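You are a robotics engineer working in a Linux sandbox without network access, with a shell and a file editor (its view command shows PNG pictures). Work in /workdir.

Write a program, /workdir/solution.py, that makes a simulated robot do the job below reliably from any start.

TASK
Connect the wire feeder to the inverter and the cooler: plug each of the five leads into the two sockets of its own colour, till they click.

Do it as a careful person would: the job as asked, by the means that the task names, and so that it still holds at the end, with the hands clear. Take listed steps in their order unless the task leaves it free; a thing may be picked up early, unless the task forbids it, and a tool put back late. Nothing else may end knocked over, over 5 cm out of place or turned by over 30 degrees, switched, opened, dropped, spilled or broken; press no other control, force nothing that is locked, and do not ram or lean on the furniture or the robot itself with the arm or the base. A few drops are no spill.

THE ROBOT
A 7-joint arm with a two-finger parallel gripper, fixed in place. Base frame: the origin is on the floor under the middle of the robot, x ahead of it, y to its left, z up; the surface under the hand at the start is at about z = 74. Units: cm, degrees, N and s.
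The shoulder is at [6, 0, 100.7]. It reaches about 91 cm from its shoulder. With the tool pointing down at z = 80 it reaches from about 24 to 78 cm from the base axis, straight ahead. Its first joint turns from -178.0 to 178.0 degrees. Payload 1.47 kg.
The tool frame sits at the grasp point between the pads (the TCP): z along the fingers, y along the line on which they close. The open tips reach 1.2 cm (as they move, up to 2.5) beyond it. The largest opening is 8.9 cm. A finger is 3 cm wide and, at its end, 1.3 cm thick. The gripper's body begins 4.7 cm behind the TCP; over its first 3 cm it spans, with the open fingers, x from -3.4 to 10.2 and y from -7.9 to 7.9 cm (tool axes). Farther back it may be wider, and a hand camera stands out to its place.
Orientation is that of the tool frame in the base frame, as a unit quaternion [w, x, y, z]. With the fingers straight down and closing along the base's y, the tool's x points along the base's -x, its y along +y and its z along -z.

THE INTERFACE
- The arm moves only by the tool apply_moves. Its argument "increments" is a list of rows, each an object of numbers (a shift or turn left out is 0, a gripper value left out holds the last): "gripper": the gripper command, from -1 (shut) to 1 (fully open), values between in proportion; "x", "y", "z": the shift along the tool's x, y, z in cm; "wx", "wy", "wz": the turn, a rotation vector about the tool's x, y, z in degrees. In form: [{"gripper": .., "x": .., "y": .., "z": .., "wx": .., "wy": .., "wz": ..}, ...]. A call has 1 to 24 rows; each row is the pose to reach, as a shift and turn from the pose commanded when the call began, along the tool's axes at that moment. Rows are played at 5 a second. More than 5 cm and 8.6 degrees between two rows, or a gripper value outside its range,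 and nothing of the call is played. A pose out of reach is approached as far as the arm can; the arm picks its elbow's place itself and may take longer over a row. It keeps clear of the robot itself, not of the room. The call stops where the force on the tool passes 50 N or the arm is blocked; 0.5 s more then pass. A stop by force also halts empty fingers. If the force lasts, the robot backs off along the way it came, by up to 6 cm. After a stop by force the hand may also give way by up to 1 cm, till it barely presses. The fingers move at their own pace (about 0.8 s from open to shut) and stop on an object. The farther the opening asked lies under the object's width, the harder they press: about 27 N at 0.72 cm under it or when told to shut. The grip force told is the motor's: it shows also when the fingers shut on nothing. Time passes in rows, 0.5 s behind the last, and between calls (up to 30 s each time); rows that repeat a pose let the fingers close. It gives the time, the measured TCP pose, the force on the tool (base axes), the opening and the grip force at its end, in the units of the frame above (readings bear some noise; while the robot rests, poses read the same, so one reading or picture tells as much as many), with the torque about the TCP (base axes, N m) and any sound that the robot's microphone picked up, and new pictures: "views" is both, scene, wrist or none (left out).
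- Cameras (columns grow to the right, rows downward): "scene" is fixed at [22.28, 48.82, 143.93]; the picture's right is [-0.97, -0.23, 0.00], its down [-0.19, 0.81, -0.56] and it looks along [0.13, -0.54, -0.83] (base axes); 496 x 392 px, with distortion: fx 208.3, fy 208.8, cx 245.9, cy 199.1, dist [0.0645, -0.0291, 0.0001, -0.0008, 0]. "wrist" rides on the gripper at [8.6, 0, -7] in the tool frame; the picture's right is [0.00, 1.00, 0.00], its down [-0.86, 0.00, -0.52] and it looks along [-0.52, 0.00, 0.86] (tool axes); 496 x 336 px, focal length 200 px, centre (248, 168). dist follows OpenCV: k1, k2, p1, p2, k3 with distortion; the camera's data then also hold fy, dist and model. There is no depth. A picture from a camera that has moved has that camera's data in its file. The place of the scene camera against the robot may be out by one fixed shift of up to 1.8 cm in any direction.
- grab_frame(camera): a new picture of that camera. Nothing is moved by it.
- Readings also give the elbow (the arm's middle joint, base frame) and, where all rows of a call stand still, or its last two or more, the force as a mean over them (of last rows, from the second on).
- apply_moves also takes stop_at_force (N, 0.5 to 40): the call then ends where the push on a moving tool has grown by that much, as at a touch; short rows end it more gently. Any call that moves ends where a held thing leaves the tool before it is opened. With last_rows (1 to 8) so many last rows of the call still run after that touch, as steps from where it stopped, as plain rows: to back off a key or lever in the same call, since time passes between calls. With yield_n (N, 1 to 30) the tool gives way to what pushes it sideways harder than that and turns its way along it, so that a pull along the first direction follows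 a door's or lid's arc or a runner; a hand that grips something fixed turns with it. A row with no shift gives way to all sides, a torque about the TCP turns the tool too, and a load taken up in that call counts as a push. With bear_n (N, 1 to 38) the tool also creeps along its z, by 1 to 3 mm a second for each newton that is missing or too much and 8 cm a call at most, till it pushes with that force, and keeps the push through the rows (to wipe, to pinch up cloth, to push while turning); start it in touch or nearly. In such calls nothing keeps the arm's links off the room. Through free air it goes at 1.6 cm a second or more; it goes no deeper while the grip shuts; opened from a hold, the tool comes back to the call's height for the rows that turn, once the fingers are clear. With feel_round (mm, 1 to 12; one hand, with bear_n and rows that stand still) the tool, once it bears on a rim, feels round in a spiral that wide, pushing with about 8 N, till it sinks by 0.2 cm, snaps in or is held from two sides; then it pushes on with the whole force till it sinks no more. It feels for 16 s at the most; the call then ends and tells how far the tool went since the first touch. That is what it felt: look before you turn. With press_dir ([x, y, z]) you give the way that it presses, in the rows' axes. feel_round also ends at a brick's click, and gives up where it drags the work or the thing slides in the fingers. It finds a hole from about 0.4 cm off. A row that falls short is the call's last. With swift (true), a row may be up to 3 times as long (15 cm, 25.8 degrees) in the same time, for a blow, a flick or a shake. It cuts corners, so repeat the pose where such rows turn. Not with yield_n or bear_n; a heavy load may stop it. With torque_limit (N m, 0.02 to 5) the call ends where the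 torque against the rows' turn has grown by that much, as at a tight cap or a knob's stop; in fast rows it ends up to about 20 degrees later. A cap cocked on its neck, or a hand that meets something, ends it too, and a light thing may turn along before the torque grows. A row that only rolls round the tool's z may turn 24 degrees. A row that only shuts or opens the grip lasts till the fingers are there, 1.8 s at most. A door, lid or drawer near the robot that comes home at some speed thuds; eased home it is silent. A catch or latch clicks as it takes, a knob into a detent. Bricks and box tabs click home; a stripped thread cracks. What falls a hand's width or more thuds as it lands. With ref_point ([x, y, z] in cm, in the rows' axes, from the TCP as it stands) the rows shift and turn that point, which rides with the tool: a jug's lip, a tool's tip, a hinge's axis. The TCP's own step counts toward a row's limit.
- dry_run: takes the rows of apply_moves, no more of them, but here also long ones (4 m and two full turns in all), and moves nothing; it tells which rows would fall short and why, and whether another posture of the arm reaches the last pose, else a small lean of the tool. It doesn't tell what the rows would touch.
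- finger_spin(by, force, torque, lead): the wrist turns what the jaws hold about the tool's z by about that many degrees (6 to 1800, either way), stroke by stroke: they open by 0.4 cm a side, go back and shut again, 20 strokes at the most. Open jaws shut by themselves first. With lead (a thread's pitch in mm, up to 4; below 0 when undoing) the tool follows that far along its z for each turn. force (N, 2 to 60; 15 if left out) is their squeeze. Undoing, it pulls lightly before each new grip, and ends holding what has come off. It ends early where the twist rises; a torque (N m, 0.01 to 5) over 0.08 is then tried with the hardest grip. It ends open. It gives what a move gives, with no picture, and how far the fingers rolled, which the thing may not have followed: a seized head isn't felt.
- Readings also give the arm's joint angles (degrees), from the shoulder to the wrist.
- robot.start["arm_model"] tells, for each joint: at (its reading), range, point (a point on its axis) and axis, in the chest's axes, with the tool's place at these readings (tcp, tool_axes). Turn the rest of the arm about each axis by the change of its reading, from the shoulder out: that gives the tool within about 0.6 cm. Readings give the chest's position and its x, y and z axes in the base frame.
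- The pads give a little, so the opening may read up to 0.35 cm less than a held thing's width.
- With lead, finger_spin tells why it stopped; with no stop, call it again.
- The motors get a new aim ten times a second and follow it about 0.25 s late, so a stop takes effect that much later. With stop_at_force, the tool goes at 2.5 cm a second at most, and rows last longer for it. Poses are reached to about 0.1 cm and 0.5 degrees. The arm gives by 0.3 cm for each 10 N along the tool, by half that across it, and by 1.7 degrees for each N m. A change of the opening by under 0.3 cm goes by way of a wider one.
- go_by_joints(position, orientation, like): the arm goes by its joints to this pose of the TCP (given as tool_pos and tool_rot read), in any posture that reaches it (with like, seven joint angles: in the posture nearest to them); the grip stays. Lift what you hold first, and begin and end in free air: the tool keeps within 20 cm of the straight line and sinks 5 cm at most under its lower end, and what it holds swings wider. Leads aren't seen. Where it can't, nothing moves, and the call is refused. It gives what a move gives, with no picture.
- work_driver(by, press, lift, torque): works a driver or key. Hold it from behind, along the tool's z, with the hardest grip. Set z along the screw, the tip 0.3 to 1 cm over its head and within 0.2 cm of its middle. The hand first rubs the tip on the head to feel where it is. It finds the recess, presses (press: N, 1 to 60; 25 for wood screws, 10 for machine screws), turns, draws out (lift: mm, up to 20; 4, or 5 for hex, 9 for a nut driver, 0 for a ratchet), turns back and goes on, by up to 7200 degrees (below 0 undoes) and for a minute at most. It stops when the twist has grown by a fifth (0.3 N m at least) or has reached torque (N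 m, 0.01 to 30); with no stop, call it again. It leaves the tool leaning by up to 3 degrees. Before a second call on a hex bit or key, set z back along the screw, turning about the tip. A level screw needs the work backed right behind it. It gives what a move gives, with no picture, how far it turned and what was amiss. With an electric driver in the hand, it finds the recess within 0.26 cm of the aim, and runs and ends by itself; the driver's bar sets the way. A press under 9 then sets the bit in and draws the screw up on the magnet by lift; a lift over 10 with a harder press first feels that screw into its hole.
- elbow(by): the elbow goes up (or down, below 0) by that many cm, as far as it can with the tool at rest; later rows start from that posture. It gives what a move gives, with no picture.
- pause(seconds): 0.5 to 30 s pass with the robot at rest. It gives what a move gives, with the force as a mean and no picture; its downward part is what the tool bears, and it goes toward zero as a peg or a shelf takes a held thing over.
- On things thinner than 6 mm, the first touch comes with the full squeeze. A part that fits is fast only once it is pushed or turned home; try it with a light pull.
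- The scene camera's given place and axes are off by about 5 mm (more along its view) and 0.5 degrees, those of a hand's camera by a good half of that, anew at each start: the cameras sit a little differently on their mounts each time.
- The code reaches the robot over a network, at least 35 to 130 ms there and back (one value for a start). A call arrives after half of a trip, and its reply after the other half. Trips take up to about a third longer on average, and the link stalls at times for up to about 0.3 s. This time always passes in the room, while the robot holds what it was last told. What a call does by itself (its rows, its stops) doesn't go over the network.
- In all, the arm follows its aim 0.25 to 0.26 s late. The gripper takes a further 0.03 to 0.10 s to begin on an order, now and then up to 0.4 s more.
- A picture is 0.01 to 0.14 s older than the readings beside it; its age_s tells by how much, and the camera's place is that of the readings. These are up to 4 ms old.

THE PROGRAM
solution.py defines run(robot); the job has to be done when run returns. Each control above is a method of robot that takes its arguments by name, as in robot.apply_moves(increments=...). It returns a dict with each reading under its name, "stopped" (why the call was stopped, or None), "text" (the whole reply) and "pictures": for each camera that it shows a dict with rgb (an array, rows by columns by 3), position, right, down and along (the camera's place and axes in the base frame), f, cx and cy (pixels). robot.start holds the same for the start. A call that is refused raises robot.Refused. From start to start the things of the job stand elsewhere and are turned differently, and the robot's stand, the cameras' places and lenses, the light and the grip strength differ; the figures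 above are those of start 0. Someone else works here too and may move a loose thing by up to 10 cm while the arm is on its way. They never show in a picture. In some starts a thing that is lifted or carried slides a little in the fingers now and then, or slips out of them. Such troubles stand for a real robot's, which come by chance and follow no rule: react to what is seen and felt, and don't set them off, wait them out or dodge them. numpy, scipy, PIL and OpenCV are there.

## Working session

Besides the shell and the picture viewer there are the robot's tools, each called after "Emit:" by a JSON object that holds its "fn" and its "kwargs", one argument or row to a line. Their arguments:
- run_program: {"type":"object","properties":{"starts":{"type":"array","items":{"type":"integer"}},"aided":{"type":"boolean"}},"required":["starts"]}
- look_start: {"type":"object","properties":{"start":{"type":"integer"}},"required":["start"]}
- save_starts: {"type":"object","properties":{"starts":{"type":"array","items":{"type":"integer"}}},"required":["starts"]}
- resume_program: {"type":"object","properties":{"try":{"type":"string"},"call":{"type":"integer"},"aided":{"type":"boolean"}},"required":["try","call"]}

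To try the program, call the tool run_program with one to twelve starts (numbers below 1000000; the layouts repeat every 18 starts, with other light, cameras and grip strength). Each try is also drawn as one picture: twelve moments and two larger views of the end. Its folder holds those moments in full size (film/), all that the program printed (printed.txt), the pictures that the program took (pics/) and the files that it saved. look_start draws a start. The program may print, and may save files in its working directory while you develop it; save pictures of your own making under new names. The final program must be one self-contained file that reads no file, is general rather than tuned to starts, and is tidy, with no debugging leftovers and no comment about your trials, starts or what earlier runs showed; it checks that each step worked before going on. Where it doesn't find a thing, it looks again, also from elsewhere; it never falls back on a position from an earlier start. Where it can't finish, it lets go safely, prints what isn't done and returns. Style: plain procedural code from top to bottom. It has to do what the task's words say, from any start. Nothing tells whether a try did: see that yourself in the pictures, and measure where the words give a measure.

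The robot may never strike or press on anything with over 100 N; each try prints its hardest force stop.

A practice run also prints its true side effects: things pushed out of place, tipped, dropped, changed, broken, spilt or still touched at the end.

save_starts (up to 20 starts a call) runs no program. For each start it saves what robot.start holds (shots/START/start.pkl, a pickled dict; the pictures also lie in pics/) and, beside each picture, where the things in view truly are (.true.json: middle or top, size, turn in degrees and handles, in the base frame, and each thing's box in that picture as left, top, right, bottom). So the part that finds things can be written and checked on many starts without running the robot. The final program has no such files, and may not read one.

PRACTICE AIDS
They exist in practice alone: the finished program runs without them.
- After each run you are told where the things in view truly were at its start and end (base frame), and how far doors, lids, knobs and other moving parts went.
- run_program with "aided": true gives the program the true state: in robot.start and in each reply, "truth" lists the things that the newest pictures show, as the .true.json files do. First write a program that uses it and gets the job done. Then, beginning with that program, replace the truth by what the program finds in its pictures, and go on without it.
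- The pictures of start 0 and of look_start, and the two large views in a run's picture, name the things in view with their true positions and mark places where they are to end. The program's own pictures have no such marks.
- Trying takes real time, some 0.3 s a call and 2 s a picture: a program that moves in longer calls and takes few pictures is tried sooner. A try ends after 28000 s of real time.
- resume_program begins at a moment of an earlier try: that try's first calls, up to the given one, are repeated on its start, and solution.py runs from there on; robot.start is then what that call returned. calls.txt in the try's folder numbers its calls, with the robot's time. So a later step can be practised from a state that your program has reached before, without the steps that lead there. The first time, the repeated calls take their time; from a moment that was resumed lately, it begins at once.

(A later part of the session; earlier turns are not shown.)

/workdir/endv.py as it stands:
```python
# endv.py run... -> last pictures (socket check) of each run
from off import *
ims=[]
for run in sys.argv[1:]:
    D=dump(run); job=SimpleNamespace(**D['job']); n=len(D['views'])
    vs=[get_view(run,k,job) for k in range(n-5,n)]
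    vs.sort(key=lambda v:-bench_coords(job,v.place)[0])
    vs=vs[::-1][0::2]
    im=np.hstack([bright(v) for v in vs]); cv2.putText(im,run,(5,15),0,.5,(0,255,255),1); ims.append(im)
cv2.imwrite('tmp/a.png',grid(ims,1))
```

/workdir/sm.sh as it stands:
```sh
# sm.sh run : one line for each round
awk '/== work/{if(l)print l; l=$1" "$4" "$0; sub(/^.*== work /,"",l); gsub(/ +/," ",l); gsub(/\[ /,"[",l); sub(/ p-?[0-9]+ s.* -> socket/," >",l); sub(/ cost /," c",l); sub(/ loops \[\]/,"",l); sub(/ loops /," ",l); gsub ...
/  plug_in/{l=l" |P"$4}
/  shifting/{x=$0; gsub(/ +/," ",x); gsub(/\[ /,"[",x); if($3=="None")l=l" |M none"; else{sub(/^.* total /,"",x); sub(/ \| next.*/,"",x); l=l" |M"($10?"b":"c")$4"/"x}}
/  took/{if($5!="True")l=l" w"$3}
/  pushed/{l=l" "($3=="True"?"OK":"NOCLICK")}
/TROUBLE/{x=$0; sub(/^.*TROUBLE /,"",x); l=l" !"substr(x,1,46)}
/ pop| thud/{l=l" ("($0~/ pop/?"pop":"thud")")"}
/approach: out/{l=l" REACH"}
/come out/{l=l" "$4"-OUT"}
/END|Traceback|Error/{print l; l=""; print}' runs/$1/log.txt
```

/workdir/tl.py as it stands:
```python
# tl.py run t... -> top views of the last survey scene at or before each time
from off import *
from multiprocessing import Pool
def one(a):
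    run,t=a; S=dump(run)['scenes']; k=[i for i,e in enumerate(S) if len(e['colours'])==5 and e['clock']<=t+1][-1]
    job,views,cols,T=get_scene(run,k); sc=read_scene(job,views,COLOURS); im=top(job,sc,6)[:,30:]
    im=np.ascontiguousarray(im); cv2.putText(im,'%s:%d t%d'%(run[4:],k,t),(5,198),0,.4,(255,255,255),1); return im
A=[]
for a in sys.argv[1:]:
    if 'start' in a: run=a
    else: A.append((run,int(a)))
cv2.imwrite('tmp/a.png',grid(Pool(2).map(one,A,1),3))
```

Emit:
{"fn": "run_program", "kwargs": {
  "starts": [318,319,320,321,322,323,324,325,326,327,328,329],
  "aided": false
}}

```text
start 318: the program ran to its end; ended at 1371 s after 756 calls; force stops 0; side effects: none; picture: runs/024_start318/film.png
truly, at the start (base frame, cm): yellow control lead middle [44.9, 12.0, 74.5]; yellow plug middle [56.4, 15.4, 74.9], turned -88.0 degrees; yellow plug middle [56.6, 9.4, 74.9], turned -88.0 degrees; black power lead middle [51.1, -1.0, 74.6]; black plug middle [62.9, 1.4, 75.1], turned -93.0 degrees; black plug middle [62.5, -4.6, 75.1], turned -93.0 degrees; red water hose middle [48.6, -14.6, 74.5]; red plug middle [59.1, -8.9, 74.8], turned -76.0 degrees; red plug middle [60.6, -14.7, 74.8], turned -76.0 degrees; green gas hose middle [48.8, -32.9, 74.5]; green plug middle [59.4, -27.2, 74.8], turned -76.0 degrees; green plug middle [60.8, -33.1, 74.8], turned -76.0 degrees; blue water hose middle [42.5, -43.8, 74.5]; blue plug middle [54.0, -40.3, 74.8], turned -88.0 degrees; blue plug middle [54.2, -46.3, 74.8], turned -88.0 degrees
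truly, at the end (base frame, cm): yellow control lead middle [56.2, 1.5, 78.5]; yellow plug middle [66.8, 11.5, 79.0], turned -90.0 degrees; yellow plug middle [66.8, -8.5, 79.0], turned -90.0 degrees; black power lead middle [56.2, 7.0, 77.7]; black plug middle [66.8, 16.9, 79.0], turned -88.0 degrees; black plug middle [66.8, -2.9, 79.0], turned -93.0 degrees; red water hose middle [55.8, -33.0, 77.5]; red plug middle [66.8, -25.1, 78.9], turned -89.0 degrees; red plug middle [66.8, -40.7, 79.0], turned -91.0 degrees; green gas hose middle [56.0, -4.0, 78.1]; green plug middle [66.7, 5.8, 79.0], turned -86.0 degrees; green plug middle [66.7, -13.9, 79.0], turned -94.0 degrees; blue water hose middle [55.7, -27.4, 77.9]; blue plug middle [66.8, -19.6, 79.0], turned -88.0 degrees; blue plug middle [66.8, -35.2, 79.0], turned -92.0 degrees; brass tip holder middle [45.6, 33.0, 76.5], turned -90.0 degrees

start 319: the program ran to its end; ended at 4275 s after 2785 calls; force stops 0; side effects: none; picture: runs/024_start319/film.png
truly, at the start (base frame, cm): yellow control lead middle [49.5, 24.5, 74.5]; yellow plug middle [61.5, 23.7, 74.9], turned -108.0 degrees; yellow plug middle [59.6, 18.0, 74.9], turned -108.0 degrees; black power lead middle [42.2, 4.3, 74.6]; black plug middle [53.2, -0.2, 75.1], turned -127.0 degrees; black plug middle [49.6, -5.0, 75.1], turned -127.0 degrees; red water hose middle [51.3, -12.6, 74.5]; red plug middle [63.2, -11.6, 74.8], turned -100.0 degrees; red plug middle [62.2, -17.6, 74.8], turned -100.0 degrees; green gas hose middle [41.6, -22.2, 74.5]; green plug middle [53.3, -25.0, 74.8], turned -118.0 degrees; green plug middle [50.5, -30.3, 74.8], turned -118.0 degrees; blue water hose middle [49.2, -37.1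, 74.5]; blue plug middle [61.2, -37.6, 74.8], turned -107.0 degrees; blue plug middle [59.5, -43.4, 74.8], turned -107.0 degrees
truly, at the end (base frame, cm): yellow control lead middle [56.7, 0.6, 78.2]; yellow plug middle [66.7, 11.4, 78.9], turned -88.0 degrees; yellow plug middle [66.8, -8.5, 79.0], turned -92.0 degrees; black power lead middle [55.9, 7.4, 77.6]; black plug middle [66.8, 16.9, 79.0], turned -87.0 degrees; black plug middle [66.3, -2.7, 78.8], turned -95.0 degrees; red water hose middle [55.8, -32.8, 77.4]; red plug middle [66.8, -25.0, 79.0], turned -90.0 degrees; red plug middle [66.8, -40.7, 78.9], turned -92.0 degrees; green gas hose middle [56.2, -4.2, 77.7]; green plug middle [66.7, 5.9, 79.0], turned -87.0 degrees; green plug middle [66.8, -13.9, 79.0], turned -93.0 degrees; blue water hose middle [55.7, -27.4, 78.0]; blue plug middle [66.8, -19.6, 79.0], turned -88.0 degrees; blue plug middle [66.8, -35.2, 79.0], turned -91.0 degrees

start 320: the program ran to its end; ended at 1360 s after 798 calls; force stops 0; side effects: none; picture: runs/024_start320/film.png
truly, at the start (base frame, cm): yellow control lead middle [33.5, 30.3, 74.5]; yellow plug middle [36.5, 41.8, 74.9], turned -28.0 degrees; yellow plug middle [41.8, 39.0, 74.9], turned -28.0 degrees; black power lead middle [37.8, 16.1, 75.0]; black plug middle [37.7, 27.6, 75.1], turned -15.0 degrees; black plug middle [41.7, 27.4, 75.2], turned -6.0 degrees; red water hose middle [42.3, 12.7, 74.5]; red plug middle [51.6, 20.1, 74.8], turned -65.0 degrees; red plug middle [53.4, 16.3, 74.8], turned -57.0 degrees; green gas hose middle [46.0, 4.9, 74.5]; green plug middle [55.9, 11.7, 74.8], turned -70.0 degrees; green plug middle [58.0, 6.0, 74.8], turned -70.0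 degrees; blue water hose middle [64.4, -7.6, 74.5]; blue plug middle [68.1, 3.8, 74.8], turned -32.0 degrees; blue plug middle [73.2, 0.6, 74.8], turned -32.0 degrees
truly, at the end (base frame, cm): yellow control lead middle [42.2, 30.4, 77.5]; yellow plug middle [42.7, 44.7, 79.0], turned -43.0 degrees; yellow plug middle [56.7, 30.7, 79.0], turned -46.0 degrees; black power lead middle [38.2, 34.2, 77.8]; black plug middle [38.8, 48.6, 79.0], turned -43.0 degrees; black plug middle [52.8, 34.6, 79.0], turned -48.0 degrees; red water hose middle [66.2, 5.7, 77.5]; red plug middle [68.5, 19.0, 79.0], turned -45.0 degrees; red plug middle [79.6, 7.9, 79.0], turned -47.0 degrees; green gas hose middle [46.2, 26.2, 78.3]; green plug middle [46.6, 40.8, 79.0], turned -43.0 degrees; green plug middle [60.7, 26.8, 79.0], turned -46.0 degrees; blue water hose middle [62.3, 9.4, 77.9]; blue plug middle [64.6, 22.8, 79.0], turned -43.0 degrees; blue plug middle [75.7, 11.8, 79.0], turned -47.0 degrees; brass tip holder middle [12.4, 45.0, 76.5], turned -45.0 degrees

start 321: the program ran to its end; ended at 1641 s after 911 calls; force stops 0; side effects: none; picture: runs/024_start321/film.png
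truly, at the start (base frame, cm): yellow control lead middle [35.5, 28.5, 74.5]; yellow plug middle [47.6, 28.2, 74.9], turned -106.0 degrees; yellow plug middle [45.9, 22.4, 74.9], turned -106.0 degrees; black power lead middle [34.7, 5.8, 74.6]; black plug middle [44.5, 12.7, 75.1], turned -70.0 degrees; black plug middle [46.6, 7.1, 75.1], turned -69.0 degrees; red water hose middle [36.7, -8.0, 74.5]; red plug middle [45.5, 0.2, 74.8], turned -62.0 degrees; red plug middle [48.4, -5.1, 74.8], turned -62.0 degrees; green gas hose middle [42.0, -19.2, 74.5]; green plug middle [53.9, -18.3, 74.8], turned -100.0 degrees; green plug middle [52.9, -24.2, 74.8], turned -100.0 degrees; blue water hose middle [37.5, -26.8, 74.5]; blue plug middle [49.2, -29.2, 74.8], turned -116.0 degrees; blue plug middle [46.6, -34.6, 74.8], turned -116.0 degrees
truly, at the end (base frame, cm): yellow control lead middle [46.2, 11.4, 78.1]; yellow plug middle [56.9, 21.5, 79.0], turned -90.0 degrees; yellow plug middle [56.8, 1.5, 79.0], turned -90.0 degrees; black power lead middle [46.3, 17.0, 77.5]; black plug middle [56.8, 26.9, 79.0], turned -88.0 degrees; black plug middle [56.8, 7.1, 79.0], turned -92.0 degrees; red water hose middle [45.7, -23.0, 77.9]; red plug middle [56.8, -15.1, 79.0], turned -88.0 degrees; red plug middle [56.8, -30.7, 79.0], turned -91.0 degrees; green gas hose middle [46.2, 6.0, 77.9]; green plug middle [56.8, 15.9, 79.0], turned -88.0 degrees; green plug middle [56.8, -4.0, 79.0], turned -91.0 degrees; blue water hose middle [45.7, -17.4, 77.5]; blue plug middle [56.8, -9.6, 79.0], turned -88.0 degrees; blue plug middle [56.8, -25.2, 79.0], turned -92.0 degrees; brass tip holder middle [35.6, 43.0, 76.5], turned -90.0 degrees

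start 322: the program ran to its end; ended at 1500 s after 832 calls; force stops 0; side effects: none; picture: runs/024_start322/film.png
truly, at the start (base frame, cm): yellow control lead middle [37.8, 18.9, 74.5]; yellow plug middle [48.2, 25.0, 74.9], turned -74.0 degrees; yellow plug middle [49.9, 19.2, 74.9], turned -74.0 degrees; black power lead middle [30.0, 0.4, 74.9]; black plug middle [38.2, 7.8, 75.4], turned 142.0 degrees; black plug middle [40.3, 4.9, 75.2], turned 104.0 degrees; red water hose middle [34.7, -9.3, 74.5]; red plug middle [46.4, -8.4, 74.8], turned -101.0 degrees; red plug middle [45.9, -13.7, 74.8], turned -97.0 degrees; green gas hose middle [42.2, -19.2, 74.5]; green plug middle [53.4, -23.3, 74.8], turned -125.0 degrees; green plug middle [50.0, -28.3, 74.8], turned -125.0 degrees; blue water hose middle [38.2, -42.9, 74.4]; blue plug middle [47.2, -34.9, 74.8], turned -63.0 degrees; blue plug middle [49.9, -40.2, 74.8], turned -63.0 degrees
truly, at the end (base frame, cm): yellow control lead middle [46.2, 6.5, 78.7]; yellow plug middle [56.9, 16.5, 79.0], turned -90.0 degrees; yellow plug middle [56.8, -3.5, 79.0], turned -91.0 degrees; black power lead middle [46.2, 11.9, 78.2]; black plug middle [56.8, 2.1, 79.0], turned 88.0 degrees; black plug middle [56.8, 21.9, 79.0], turned 92.0 degrees; red water hose middle [45.8, -28.0, 77.5]; red plug middle [56.8, -20.1, 78.9], turned -89.0 degrees; green gas hose middle [46.1, 1.2, 78.5]; green plug middle [56.8, 10.9, 79.0], turned -89.0 degrees; green plug middle [56.8, -8.9, 79.0], turned -93.0 degrees; blue water hose middle [45.7, -22.4, 77.9]; blue plug middle [56.8, -14.6, 79.0], turned -88.0 degrees; brass tip holder middle [35.6, 38.0, 76.5], turned -90.0 degrees

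start 323: the program ran to its end; ended at 1456 s after 846 calls; force stops 0; side effects: none; picture: runs/024_start323/film.png
truly, at the start (base frame, cm): yellow control lead middle [33.2, 26.3, 74.5]; yellow plug middle [44.8, 23.2, 74.9], turned -120.0 degrees; yellow plug middle [41.8, 18.0, 74.9], turned -119.0 degrees; black power lead middle [32.1, 6.5, 74.9]; black plug middle [41.6, 12.2, 75.4], turned 130.0 degrees; black plug middle [43.3, 8.7, 75.2], turned 93.0 degrees; red water hose middle [37.2, -2.5, 74.5]; red plug middle [49.3, -2.3, 74.8], turned -104.0 degrees; red plug middle [47.8, -8.0, 74.8], turned -103.0 degrees; green gas hose middle [41.0, -15.8, 74.5]; green plug middle [53.0, -16.0, 74.8], turned -105.0 degrees; green plug middle [51.5, -21.8, 74.8], turned -105.0 degrees; blue water hose middle [29.8, -37.1, 74.5]; blue plug middle [39.7, -30.4, 74.8], turned -70.0 degrees; blue plug middle [41.7, -36.0, 74.8], turned -70.0 degrees
truly, at the end (base frame, cm): yellow control lead middle [46.2, 6.5, 78.3]; yellow plug middle [56.8, 16.5, 79.0], turned -89.0 degrees; yellow plug middle [56.8, -3.5, 79.0], turned -91.0 degrees; black power lead middle [46.2, 11.8, 78.4]; black plug middle [56.8, 2.1, 78.9], turned 87.0 degrees; black plug middle [56.8, 21.9, 79.0], turned 92.0 degrees; red water hose middle [45.7, -27.5, 77.5]; red plug middle [56.7, -20.1, 79.0], turned -88.0 degrees; red plug middle [56.8, -35.7, 79.0], turned -93.0 degrees; green gas hose middle [46.2, 1.0, 78.6]; green plug middle [56.8, 10.9, 79.0], turned -88.0 degrees; green plug middle [56.8, -8.9, 79.0], turned -92.0 degrees; blue water hose middle [45.7, -22.5, 77.7]; blue plug middle [56.8, -14.6, 79.0], turned -89.0 degrees; blue plug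 middle [56.8, -30.2, 79.0], turned -91.0 degrees; brass tip holder middle [35.6, 38.0, 76.5], turned -90.0 degrees

start 324: the program ran to its end; ended at 1284 s after 712 calls; force stops 0; side effects: none; picture: runs/024_start324/film.png
truly, at the start (base frame, cm): yellow control lead middle [14.1, 37.2, 74.5]; yellow plug middle [23.0, 45.3, 74.9], turned -62.0 degrees; yellow plug middle [25.8, 40.0, 74.9], turned -62.0 degrees; black power lead middle [26.9, 27.0, 74.6]; black plug middle [35.4, 35.4, 75.1], turned -60.0 degrees; black plug middle [38.4, 30.2, 75.1], turned -60.0 degrees; red water hose middle [40.6, 23.8, 74.5]; red plug middle [50.1, 31.1, 74.8], turned -67.0 degrees; red plug middle [52.4, 25.6, 74.8], turned -66.0 degrees; green gas hose middle [49.8, 3.9, 74.5]; green plug middle [54.7, 14.9, 74.8], turned -38.0 degrees; green plug middle [59.4, 11.1, 74.8], turned -38.0 degrees; blue water hose middle [57.0, -0.7, 74.5]; blue plug middle [64.7, 8.5, 74.8], turned -55.0 degrees; blue plug middle [68.2, 3.6, 74.8], turned -55.0 degrees
truly, at the end (base frame, cm): yellow control lead middle [35.1, 37.3, 78.2]; yellow plug middle [35.6, 51.8, 79.0], turned -44.0 degrees; yellow plug middle [49.7, 37.8, 79.0], turned -46.0 degrees; black power lead middle [31.3, 41.2, 77.6]; black plug middle [31.7, 55.7, 79.0], turned -43.0 degrees; black plug middle [45.8, 41.7, 79.0], turned -47.0 degrees; red water hose middle [59.1, 12.8, 77.6]; red plug middle [61.4, 26.1, 79.0], turned -45.0 degrees; red plug middle [72.5, 15.0, 79.0], turned -46.0 degrees; green gas hose middle [39.0, 33.5, 77.8]; green plug middle [39.5, 47.9, 79.0], turned -43.0 degrees; green plug middle [53.6, 33.9, 79.0], turned -46.0 degrees; blue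 water hose middle [55.2, 16.6, 77.9]; blue plug middle [57.5, 29.9, 79.0], turned -44.0 degrees; blue plug middle [68.6, 18.9, 79.0], turned -47.0 degrees; brass tip holder middle [5.4, 52.0, 76.5], turned -45.0 degrees

start 325: the program ran to its end; ended at 1514 s after 799 calls; force stops 0; side effects: none; picture: runs/024_start325/film.png
truly, at the start (base frame, cm): yellow control lead middle [35.9, 32.9, 74.4]; yellow plug middle [42.6, 38.6, 74.9], turned -32.0 degrees; yellow plug middle [47.7, 35.4, 74.9], turned -33.0 degrees; black power lead middle [34.5, 18.3, 74.8]; black plug middle [36.2, 30.0, 75.1], turned -24.0 degrees; black plug middle [42.1, 27.9, 75.1], turned -25.0 degrees; red water hose middle [36.5, 14.6, 74.6]; red plug middle [44.5, 22.9, 75.0], turned -57.0 degrees; red plug middle [46.4, 20.8, 74.8], turned -45.0 degrees; green gas hose middle [50.2, 13.0, 74.5]; green plug middle [54.8, 24.0, 74.8], turned -37.0 degrees; green plug middle [58.8, 21.3, 74.8], turned -33.0 degrees; blue water hose middle [57.1, 4.7, 74.5]; blue plug middle [65.6, 13.2, 74.8], turned -60.0 degrees; blue plug middle [68.6, 8.0, 74.8], turned -59.0 degrees
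truly, at the end (base frame, cm): yellow control lead middle [38.3, 35.7, 76.9]; yellow plug middle [39.2, 48.2, 79.0], turned -43.0 degrees; yellow plug middle [53.2, 34.2, 79.1], turned -46.0 degrees; black power lead middle [34.8, 37.6, 77.7]; black plug middle [35.3, 52.1, 79.0], turned -42.0 degrees; black plug middle [49.3, 38.1, 79.0], turned -48.0 degrees; red water hose middle [62.6, 9.3, 77.6]; red plug middle [65.0, 22.5, 79.0], turned -44.0 degrees; red plug middle [76.0, 11.4, 78.9], turned -45.0 degrees; green gas hose middle [42.5, 29.8, 78.3]; green plug middle [43.1, 44.3, 79.0], turned -42.0 degrees; green plug middle [57.1, 30.4, 79.0], turned -48.0 degrees; blue water hose middle [58.8, 13.0, 77.5]; blue plug middle [61.1, 26.3, 79.0], turned -43.0 degrees; blue plug middle [72.1, 15.3, 79.0], turned -47.0 degrees; brass tip holder middle [8.9, 48.5, 76.5], turned -45.0 degrees

start 326: the program ran to its end; ended at 1393 s after 785 calls; force stops 0; side effects: none; picture: runs/024_start326/film.png
truly, at the start (base frame, cm): yellow control lead middle [33.8, -0.4, 74.5]; yellow plug middle [45.8, 0.6, 74.9], turned -100.0 degrees; yellow plug middle [44.8, -5.3, 74.9], turned -100.0 degrees; black power lead middle [43.4, -12.7, 74.6]; black plug middle [52.8, -5.0, 75.1], turned -65.0 degrees; black plug middle [55.1, -10.6, 75.1], turned -64.0 degrees; red water hose middle [34.7, -16.6, 74.8]; red plug middle [46.2, -18.6, 75.0], turned -114.0 degrees; red plug middle [44.9, -22.5, 74.9], turned -106.0 degrees; green gas hose middle [41.3, -26.5, 74.5]; green plug middle [53.3, -27.8, 74.8], turned -110.0 degrees; green plug middle [51.1, -33.4, 74.8], turned -111.0 degrees; blue water hose middle [40.9, -44.1, 74.5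]; blue plug middle [52.7, -41.9, 74.8], turned -94.0 degrees; blue plug middle [52.3, -47.9, 74.8], turned -94.0 degrees
truly, at the end (base frame, cm): yellow control lead middle [46.2, -3.4, 78.1]; yellow plug middle [56.8, 6.4, 79.1], turned -89.0 degrees; yellow plug middle [56.8, -13.5, 79.1], turned -92.0 degrees; black power lead middle [46.2, 1.9, 77.8]; black plug middle [56.8, 11.9, 79.0], turned -87.0 degrees; black plug middle [56.8, -7.9, 79.0], turned -92.0 degrees; red water hose middle [45.7, -37.8, 77.8]; red plug middle [56.8, -30.0, 79.0], turned -90.0 degrees; red plug middle [56.8, -45.7, 79.0], turned -92.0 degrees; green gas hose middle [46.2, -9.0, 78.1]; green plug middle [56.8, 0.9, 79.0], turned -88.0 degrees; green plug middle [56.8, -18.9, 79.0], turned -92.0 degrees; blue water hose middle [45.8, -32.5, 77.5]; blue plug middle [56.8, -24.6, 79.0], turned -88.0 degrees; blue plug middle [56.8, -40.2, 79.0], turned -91.0 degrees; brass tip holder middle [35.6, 28.0, 76.5], turned -90.0 degrees

start 327: the program ran to its end; ended at 2484 s after 1446 calls; force stops 0; side effects: none; picture: runs/024_start327/film.png
truly, at the start (base frame, cm): yellow control lead middle [42.1, 10.9, 74.5]; yellow plug middle [53.6, 14.5, 74.9], turned -87.0 degrees; yellow plug middle [53.9, 8.5, 74.9], turned -87.0 degrees; black power lead middle [45.1, 2.0, 74.6]; black plug middle [57.0, 1.9, 75.1], turned -105.0 degrees; black plug middle [55.5, -3.9, 75.1], turned -105.0 degrees; red water hose middle [42.9, -13.7, 74.5]; red plug middle [54.8, -12.2, 74.8], turned -97.0 degrees; red plug middle [54.1, -18.2, 74.8], turned -97.0 degrees; green gas hose middle [40.4, -34.8, 74.8]; green plug middle [48.1, -25.6, 74.8], turned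 -53.0 degrees; green plug middle [50.9, -29.5, 74.9], turned -50.0 degrees; blue water hose middle [45.0, -34.3, 75.3]; blue plug middle [54.1, -41.6, 75.0], turned -141.0 degrees; blue plug middle [52.4, -43.2, 74.9], turned -128.0 degrees; brass tip holder middle [45.6, 33.0, 76.5], turned -90.0 degrees
truly, at the end (base frame, cm): yellow control lead middle [61.9, 6.3, 79.1]; yellow plug middle [66.8, 11.4, 78.9], turned -87.0 degrees; yellow plug middle [66.6, -8.4, 79.0], turned -94.0 degrees; black power lead middle [56.2, 6.9, 77.7]; black plug middle [66.8, 16.8, 79.0], turned -87.0 degrees; black plug middle [66.8, -2.9, 79.0], turned -92.0 degrees; red water hose middle [55.6, -33.0, 77.4]; red plug middle [66.5, -25.1, 78.9], turned -89.0 degrees; red plug middle [66.8, -40.7, 79.0], turned -92.0 degrees; green gas hose middle [56.2, -3.9, 78.1]; green plug middle [66.8, 5.9, 79.0], turned -89.0 degrees; green plug middle [66.8, -14.0, 79.0], turned -91.0 degrees; blue water hose middle [55.7, -27.3, 78.3]; blue plug middle [66.8, -35.2, 78.9], turned 88.0 degrees; blue plug middle [66.8, -19.5, 79.0], turned 90.0 degrees; brass tip holder middle [45.6, 33.0, 76.5], turned -90.0 degrees

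start 328: the program ran to its end; ended at 1231 s after 703 calls; force stops 0; side effects: none; picture: runs/024_start328/film.png
truly, at the start (base frame, cm): yellow control lead middle [33.2, 9.5, 74.5]; yellow plug middle [44.2, 5.4, 74.9], turned -123.0 degrees; yellow plug middle [42.8, 3.1, 74.9], turned -111.0 degrees; black power lead middle [38.0, -3.7, 74.6]; black plug middle [49.4, -7.5, 75.1], turned -122.0 degrees; black plug middle [46.1, -12.5, 75.1], turned -123.0 degrees; red water hose middle [41.4, -25.4, 74.5]; red plug middle [51.3, -18.7, 74.8], turned -71.0 degrees; red plug middle [53.3, -24.4, 74.8], turned -71.0 degrees; green gas hose middle [31.7, -36.5, 74.5]; green plug middle [43.7, -36.7, 74.8], turned -105.0 degrees; green plug middle [42.1, -42.4, 74.8], turned -105.0 degrees; blue water hose middle [39.1, -42.6, 74.8]; blue plug middle [50.4, -46.1, 74.8], turned -120.0 degrees; blue plug middle [47.4, -51.3, 74.8], turned -120.0 degrees
truly, at the end (base frame, cm): yellow control lead middle [46.2, -8.7, 78.4]; yellow plug middle [56.8, 1.4, 79.0], turned -89.0 degrees; yellow plug middle [56.8, -18.5, 79.0], turned -91.0 degrees; black power lead middle [46.2, -3.0, 77.6]; black plug middle [56.8, 6.9, 79.0], turned -88.0 degrees; black plug middle [56.8, -12.9, 79.0], turned -93.0 degrees; red water hose middle [45.7, -42.8, 77.7]; red plug middle [56.8, -35.1, 79.0], turned -89.0 degrees; red plug middle [56.8, -50.7, 79.0], turned -92.0 degrees; green gas hose middle [46.2, -14.0, 78.2]; green plug middle [56.8, -4.1, 79.0], turned -88.0 degrees; green plug middle [56.8, -24.0, 79.0], turned -92.0 degrees; blue water hose middle [45.7, -37.2, 78.0]; blue plug middle [56.8, -29.6, 78.9], turned -88.0 degrees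; blue plug middle [56.8, -45.2, 79.0], turned -92.0 degrees

start 329: the program ran to its end; ended at 1333 s after 708 calls; force stops 0; side effects: none; picture: runs/024_start329/film.png
truly, at the start (base frame, cm): yellow control lead middle [27.4, 38.6, 74.5]; yellow plug middle [30.7, 50.2, 74.9], turned -30.0 degrees; yellow plug middle [35.9, 47.1, 74.9], turned -30.0 degrees; black power lead middle [30.6, 22.1, 74.6]; black plug middle [39.7, 29.9, 75.1], turned -64.0 degrees; black plug middle [42.3, 24.5, 75.1], turned -64.0 degrees; red water hose middle [50.8, 7.9, 74.5]; red plug middle [52.9, 19.7, 74.8], turned -25.0 degrees; red plug middle [58.3, 17.2, 74.8], turned -25.0 degrees; green gas hose middle [60.6, -1.3, 74.5]; green plug middle [62.8, 10.5, 74.8], turned -25.0 degrees; green plug middle [68.3, 8.0, 74.8], turned -25.0 degrees; blue water hose middle [57.1, -10.3, 74.7]; blue plug middle [62.1, 0.6, 74.9], turned -38.0 degrees; blue plug middle [66.7, -3.0, 74.8], turned -39.0 degrees
truly, at the end (base frame, cm): yellow control lead middle [42.3, 30.2, 78.2]; yellow plug middle [42.7, 44.8, 79.0], turned -45.0 degrees; yellow plug middle [56.8, 30.7, 79.0], turned -46.0 degrees; black power lead middle [38.3, 34.1, 77.5]; black plug middle [38.8, 48.6, 79.0], turned -43.0 degrees; black plug middle [52.8, 34.6, 79.0], turned -48.0 degrees; red water hose middle [66.3, 5.6, 77.3]; red plug middle [68.5, 18.9, 78.9], turned -43.0 degrees; red plug middle [79.5, 7.9, 78.9], turned -46.0 degrees; green gas hose middle [46.1, 26.3, 77.9]; green plug middle [46.6, 40.8, 79.0], turned -43.0 degrees; green plug middle [60.6, 26.8, 79.0], turned -46.0 degrees; blue water hose middle [62.3, 9.5, 77.7]; blue plug middle [64.6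, 22.8, 78.9], turned -45.0 degrees; blue plug middle [75.7, 11.8, 79.0], turned -47.0 degrees
```

```bash
cd /workdir; for s in 319 327; do echo "#### $s"; sh sm.sh 024_start$s | cut -c1-170; done; for s in 318 320 321 322 323 324 325 326 328 329; do echo "## $s: $(sh sm.sh 024_start$s | wc -l) rounds"; sh sm.sh 024_start$s | grep '!\|HOIST\|pop\|thud\|REACH\|OUT\|DRAW' | cut -c1-170; done
```

```text
#### 319
62 yellow [-32. 9. 1.] y-16 > 4 c1.7 [black]  |Mb0.1/1.9 to [-32. 15. 0.9] y0
168 black [-14. 15.5 1.1] y-37 > 0 c0.1  |P0.2 OK
262 black [-12.6 17.2 1.1] y-79 > 3 c0.7  |P0.7 !it slipped out of the fingers
349 black [-15.2 11.4 1.2] y-56 > 3 c0.7  |P0.7 OK
443 red [3.5 6.5 0.8] y-10 > 9 c0.0 [blue, green, yellow]  |Mb0.0/0.9 to [3.5 14. 0.8] y0
506 red [-1.7 12.8 0.8] y-6 > 7 c12.0 [blue, green, yellow]  |Mb0.0/0.6 to [-1.7 18.9 0.8] y0
572 green [10.7 15.6 0.8] y-22 > 2 c0.6  |P0.0 OK
665 blue [23.5 7.6 0.8] y-17 > 6 c0.0  |P0.0 OK
740 blue [20.9 11.2 0.8] y-54 > 8 c0.8  |P0.8 OK
818 yellow [-31.9 14.7 0.9] y-4 > 4 c3.7  |P1.2 OK
913 yellow [-24.5 14.2 1. ] y68 > 1 c12.0  |Mc4.6/17.0 to [-24.4 9.7 1. ] y56 w0.6
979 yellow [-24.3 10.5 1. ] y58 > 1 c2.4  |P2.1 OK
1065 red [-8. 14.4 0.9] y38 > 9 c19.5 TRAP |Mc3.8/6.0 to [-2. 9.9 0.9] y38 w0.61
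1133 red [-2.2 9.3 0.8] y34 > 9 c19.5  |Mb2.8/4.6 to [2.3 18.3 0.8] y9
1201 red [-6.7 19.4 0.8] y20 > 7 c23.8 [green]  |Mb0.0/0.0 to [-6.7 22.4 0.8] y0
1258 green [-10.4 4.1 1.1] y-19 > 5 c12.0 TRAP |Mc11.7/20.9 to [-1.4 11.6 1.1] y-53 w0.58
1327 green [-6.7 5.9 0.9] y-34 > 5 c12.0 TRAP |Mc7.4/16.7 to [2.3 13.4 0.9] y-64 w0.59
1411 green [-7.1 4.8 0.9] y-28 > 5 c12.0 TRAP |Mc7.9/16.2 to [0.4 7.9 1. ] y-47 w0.63
1513 green [-7.1 3.9 1.1] y-26 > 5 c12.0 TRAP |Mc7.5/17.3 to [-2.8 15.8 0.9] y-63 w0.59
1624 green [-7.7 4.6 1. ] y-26 > 5 c12.0 TRAP |P8.5 !no grip: the fingers stopped 3.9 cm short and 
1724 green [-7.7 4.6 0.9] y-26 > 5 c12.0 TRAP |Mc4.9/17.3 to [2.8 12.1 0.9] y-58 w0.63
1849 green [-3.7 7.4 0.9] y-43 > 5 c10.6  |P11.0 !the lead is held back on the way
1948 green [-4.6 8. 0.9] y-43 > 5 c11.1  |P11.3 !the lead is held back on the way
2051 green [-7.9 5. 0.9] y-25 > 5 c12.0 TRAP |Mc6.0/18.1 to [-3.4 15.5 0.9] y-61 w0.68 (pop) yellow-OUT
2166 red [0.7 21.6 0.8] y-2 > 9 c6.8  |P0.5 OK
2265 red [9.5 15.1 0.9] y71 > 7 c4.6  |Mc4.4/9.4 to [6.5 22.6 0.8] y94 w0.62
2357 red [10. 14.2 0.8] y67 > 7 c1.4  |P1.1 OK
2457 green [-6.5 6.7 0.9] y-36 > 5 c1.6  |P1.6 OK
2540 yellow [-10.4 4. 1.4] y29 > 4 c12.0 TRAP |M none !the hand can't get at it
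2563 yellow [-10.4 4. 1.4] y29 > 4 c12.0 TRAP |M none !the hand can't get at it
2585 yellow [-10.4 4. 1.4] y29 > 4 c12.0 TRAP |M none !the hand can't get at it
2629 yellow [-10.4 4. 1.4] y30 > 4 c12.0 TRAP |P11.5 !no grip: the fingers stopped 3.3 cm short and 
2709 yellow [-10.5 3.7 1.3] y26 > 4 c12.0 TRAP |M none !the hand can't get at it
2762 yellow [-10.6 3.6 1.3] y25 > 4 c12.0 TRAP |M none !the hand can't get at it
2812 yellow [-10.5 3.7 1.3] y26 > 4 c12.0 TRAP |M none !the hand can't get at it
2861 yellow [-10.6 3.7 1.3] y25 > 4 c12.0 TRAP |M none !the hand can't get at it
2909 yellow [-10.6 3.7 1.3] y26 > 4 c12.0 TRAP |P22.7 !no grip: the fingers stopped 3.4 cm short and 
2991 yellow [-10.6 3.7 1.3] y26 > 4 c12.0 TRAP |M none !the hand can't get at it
3043 yellow [-10.6 3.7 1.3] y25 > 4 c12.0 TRAP |M none !the hand can't get at it
3092 yellow [-10.5 3.7 1.3] y25 > 4 c12.0 TRAP |M none !the hand can't get at it
3138 yellow [-10.5 3.7 1.3] y26 > 4 c12.0 TRAP |Mc3.9/8.9 to [-6.1 6.7 1.3] y12 w0.54
3219 yellow [-14.6 8.2 1.2] y7 > 4 c12.0 TRAP |P20.5 !no grip: the fingers stopped 2.2 cm short and 
3302 yellow [-14.6 8.1 1. ] y6 > 4 c12.0 TRAP |P23.3 !no grip: the fingers stopped 2.1 cm short and 
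3387 yellow [-14.8 8.2 1.1] y6 > 4 c12.0 TRAP |P30.5 !no grip: the fingers stopped 1.4 cm short and 
3474 yellow [-14.9 8.2 1.1] y7 > 4 c12.0 TRAP |P30.4 !no grip: the fingers stopped 1.7 cm short and 
3559 yellow [-14.9 8.4 1.1] y6 > 4 c12.0 TRAP |Mb8.3/29.7 to [-2.9 20.4 0.9] y-43 !no grip: the fingers stopped 1.8 cm short and 
3661 yellow [-14.8 8.4 1.1] y5 > 4 c12.0 TRAP |P36.6 !no grip: the fingers stopped 1.5 cm short and 
3740 yellow [-14.6 8.3 1.1] y3 > 4 c12.0 TRAP |Mc6.5/31.3 to [-16.2 21.8 1.1] y-55 w0.74
3848 yellow [-15. 8.6 1.2] y4 > 4 c12.0 TRAP |Mc11.1/19.9 to [-7.5 10.1 1.2] y-14 w0.56
3951 yellow [-13.8 8.7 1.2] y-5 > 4 c12.0 TRAP |P31.4 !no grip: the fingers stopped 2.4 cm short and 
4027 yellow [-14.6 8.8 1.1] y2 > 4 c12.0 TRAP |P41.8 !no grip: the fingers stopped 1.4 cm short and 
4106 yellow [-14.7 8.7 1.1] y1 > 4 c12.0 TRAP |Mc4.5/20.2 to [-8.7 10.2 1.1] y-15 w0.52
4207 yellow [-8.8 10.1 0.9] y-24 > 4 c0.5  |P0.5 OK
4275.1 END plugged [0, 1, 2, 3, 4, 5, 6, 7, 8, 9]
#### 327
61 black [-16. 11.7 1.1] y-15 > 0 c3.6 [yellow]  |Mb0.0/1.6 to [-7. 17.8 1.1] y0
173 black [-9.6 17.9 1.1] y11 > 0 c12.0 [yellow]  |Mc3.3/5.4 to [-11.1 21. 1.1] y10 w0.7
262 yellow [-22.6 14.8 0.9] y4 > 4 c0.0  |P0.0 OK
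345 yellow [-25.3 13.9 1. ] y62 > 1 c1.3  |P1.4 OK
432 black [-11.4 19.5 1.1] y19 > 0 c19.2 TRAP |P1.7 !the lead is held back on the way
573 blue [27.4 14.7 1. ] y-51 > 6 c12.0 [black, green, red]  |Mc3.8/6.5 to [31.9 20.6 1. ] y-51 w0.61
686 green [16.1 18.4 1. ] y34 > 5 c22.2 [black, red]  |Mb0.0/1.1 to [19.2 23. 0.8] y8
808 red [4. 14.7 0.8] y-7 > 9 c0.0  |P0.0 OK
919 red [9.8 11.7 0.9] y59 > 7 c0.1  |P0.0 OK
1024 black [-15.9 22.5 1.1] y0 > 0 c6.8  |P0.0 NOCLICK !it doesn't click
1223 black [-19. 22.5 1.1] y1 > 0 c6.8  |P0.0 OK
1322 black [-13.6 17.5 1.1] y-78 > 3 c0.7  |P0.7 OK
1413 green [17.2 22.9 0.8] y-7 > 2 c9.2  |Mc3.5/4.9 to [12.7 23. 0.8] y-6 w0.62
1474 green [11.5 23. 0.8] y4 > 2 c0.9  |P0.9 OK
1552 blue HOIST |Mc5.0/17.5 to [11.8 17.8 0.4] y-52 w0.61
1675 green [-4.2 12.1 0.8] y-59 > 5 c2.0  |P1.5 OK
1771 blue [11.4 17.6 0.9] y-73 > 6 c22.1  |Mc4.0/8.8 to [8.4 17.6 0.8] y-73 w0.65
1854 blue [10.6 20.5 0.8] y-61 > 8 c4.0  |P4.4 OK
1932 blue [10.3 6. 0.9] y28 > 6 c12.0 TRAP |Mc15.0/30.6 to [7.3 19.6 0.9] y79 !no grip: the fingers stopped 0.6 cm short and 
1992 blue [9.4 6.1 0.9] y32 > 6 c12.0  |M none !the hand can't get at it
2015 blue [9.4 6.1 0.9] y32 > 6 c12.0  |Mc19.5/28.6 to [0.4 16.6 0.9] y72 w0.65
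2097 blue [8.3 6.4 0.9] y35 > 6 c12.0  |P14.9 !no grip: the fingers stopped 3.4 cm short and 
2171 blue [8.3 6.3 0.9] y34 > 6 c12.0  |P19.4 !no grip: the fingers stopped 3.0 cm short and 
2246 blue [8.3 6.3 0.9] y34 > 6 c12.0  |P21.1 !no grip: the fingers stopped 3.2 cm short and 
2327 blue [8.3 6. 0.9] y33 > 6 c12.0  |Mc15.9/23.5 to [5.3 9.1 0.9] y46 w0.67
2415 blue [6.3 7.2 0.9] y41 > 6 c3.6  |P1.0 OK
2484.3 END plugged [0, 1, 2, 3, 4, 5, 6, 7, 8, 9]
## 318: 17 rounds
## 320: 18 rounds
1237 red [9.7 15.2 1. ] y72 > 7 c6.3  |P6.6 !it slipped out of the fingers
## 321: 21 rounds
155 black [-16.6 14.2 1.1] y20 > 0 c0.2  |P0.2 !it slipped out of the fingers
236 black [-16.7 14. 1.1] y19 > 0 c0.0  |P0.0 !it slipped out of the fingers
420 black [-14.7 10.7 1.1] y-54 > 3 c0.0  |P0.4 !it slipped out of the fingers
653 red [-3.5 13.6 0.8] y5 > 7 c12.0 [blue, green, yellow]  |Mb0.0/2.1 to [-0.5 16.6 0.8] y0 !it slipped out of the fingers
## 322: 19 rounds
## 323: 19 rounds
## 324: 16 rounds
## 325: 18 rounds
889 red HOIST |Mc5.1/16.4 to [32.5 15. 1.1] y-48 w0.56
## 326: 18 rounds
## 328: 16 rounds
## 329: 16 rounds
516 red HOIST |Mc5.6/10.4 to [20.5 13.4 1.1] y35 w0.6
```

```bash
cd /workdir && grep -n "pop\|socket [0-9] \|PRESS" runs/024_start319/log.txt | cut -c1-150 | grep -v "== work"; grep -n "pop\|socket [0-9] \|PRESS" runs/024_start327/log.txt | cut -c1-150| grep -v "== work"; OMP_NUM_THREADS=1 python endv.py 024_start319 024_start327 024_start322
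```

```text
229:2101.1      . None pop  [-11.   19.6   4.2] F [3.6, 0.8, -1.0] w 0.61
230:2133.9   socket 0 True 3.6
231:2133.9   socket 1 True 3.4
232:2133.9   socket 2 True 3.0
233:2133.9   socket 3 True 4.0
234:2133.9   socket 4 True 0.0
235:2133.9   socket 5 False 0.0
236:2133.9   socket 6 True 3.1
237:2133.9   socket 7 False 0.0
238:2133.9   socket 8 True 3.1
239:2133.9   socket 9 False 0.0
504:4272.2   socket 0 True 3.7
505:4272.2   socket 1 True 3.5
506:4272.2   socket 2 True 3.0
507:4272.2   socket 3 True 3.9
508:4272.2   socket 4 True 3.4
509:4272.2   socket 5 True 3.1
510:4272.2   socket 6 True 3.1
511:4272.2   socket 7 True 3.1
512:4272.2   socket 8 True 3.0
513:4272.2   socket 9 True 3.2
253:2480.4   socket 0 True 2.8
254:2480.4   socket 1 True 4.4
255:2480.4   socket 2 True 3.1
256:2480.4   socket 3 True 3.8
257:2480.4   socket 4 True 3.6
258:2480.4   socket 5 True 3.2
259:2480.4   socket 6 True 3.1
260:2480.4   socket 7 True 3.6
261:2480.4   socket 8 True 3.2
262:2480.4   socket 9 True 3.2
```

View /workdir/tmp/a.png

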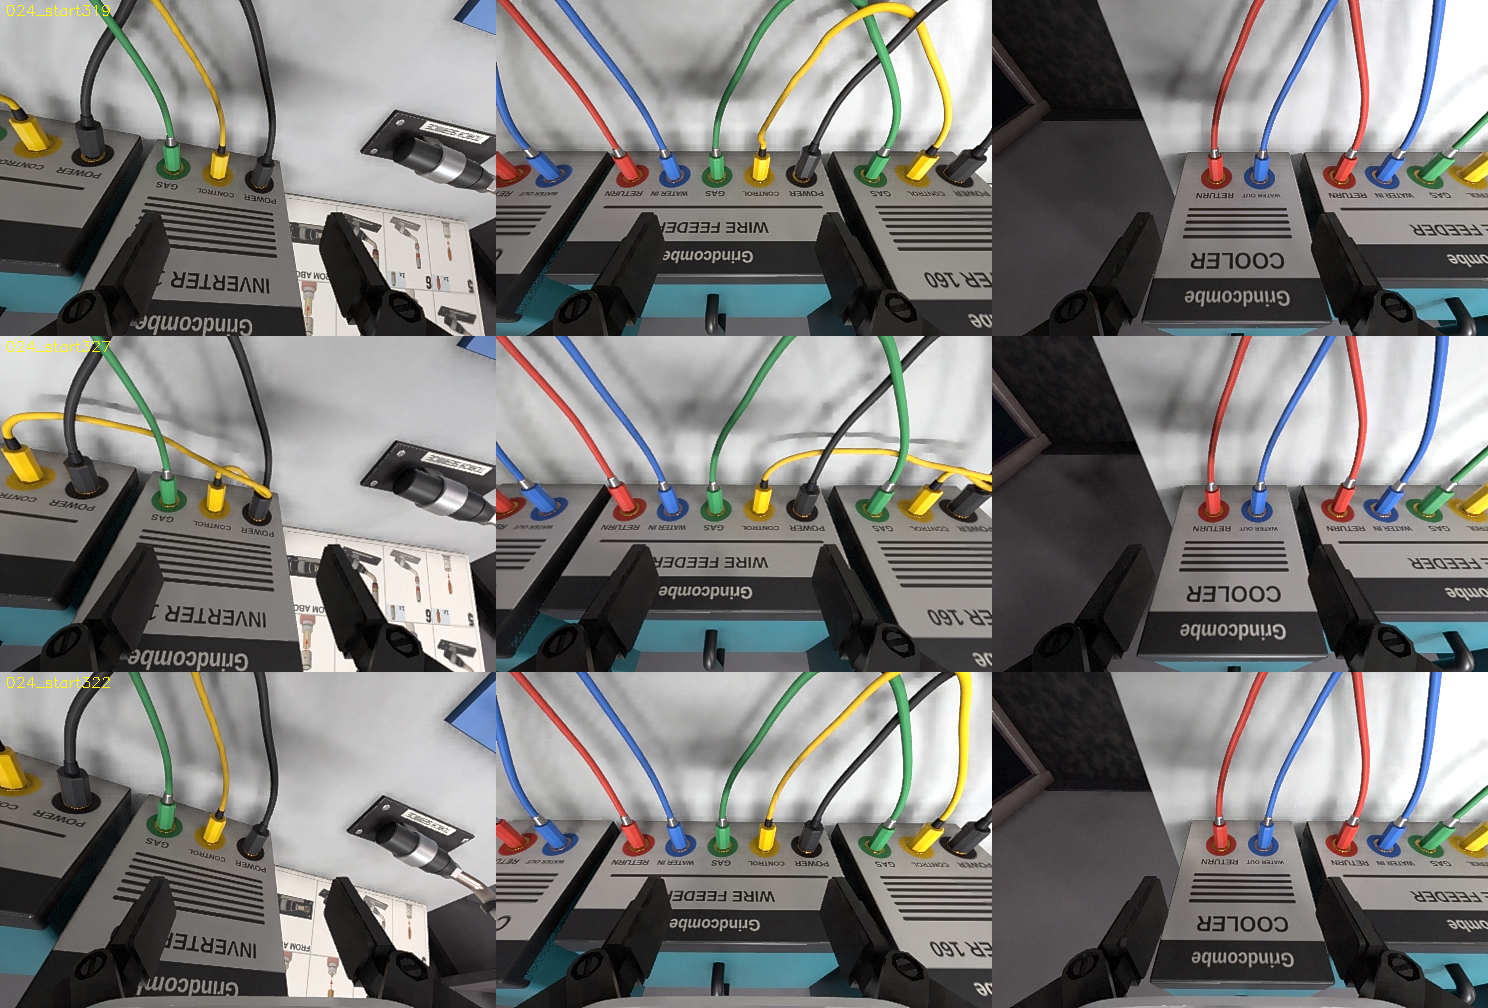

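```bash
cd /workdir && OMP_NUM_THREADS=1 python tl.py 024_start319 572 665 818 913 1065 1133 1201 1258 1327 1411 1849 2166 2540 3219 024_start327 1552 1675 1854 1932
```

```text
(no output)
```

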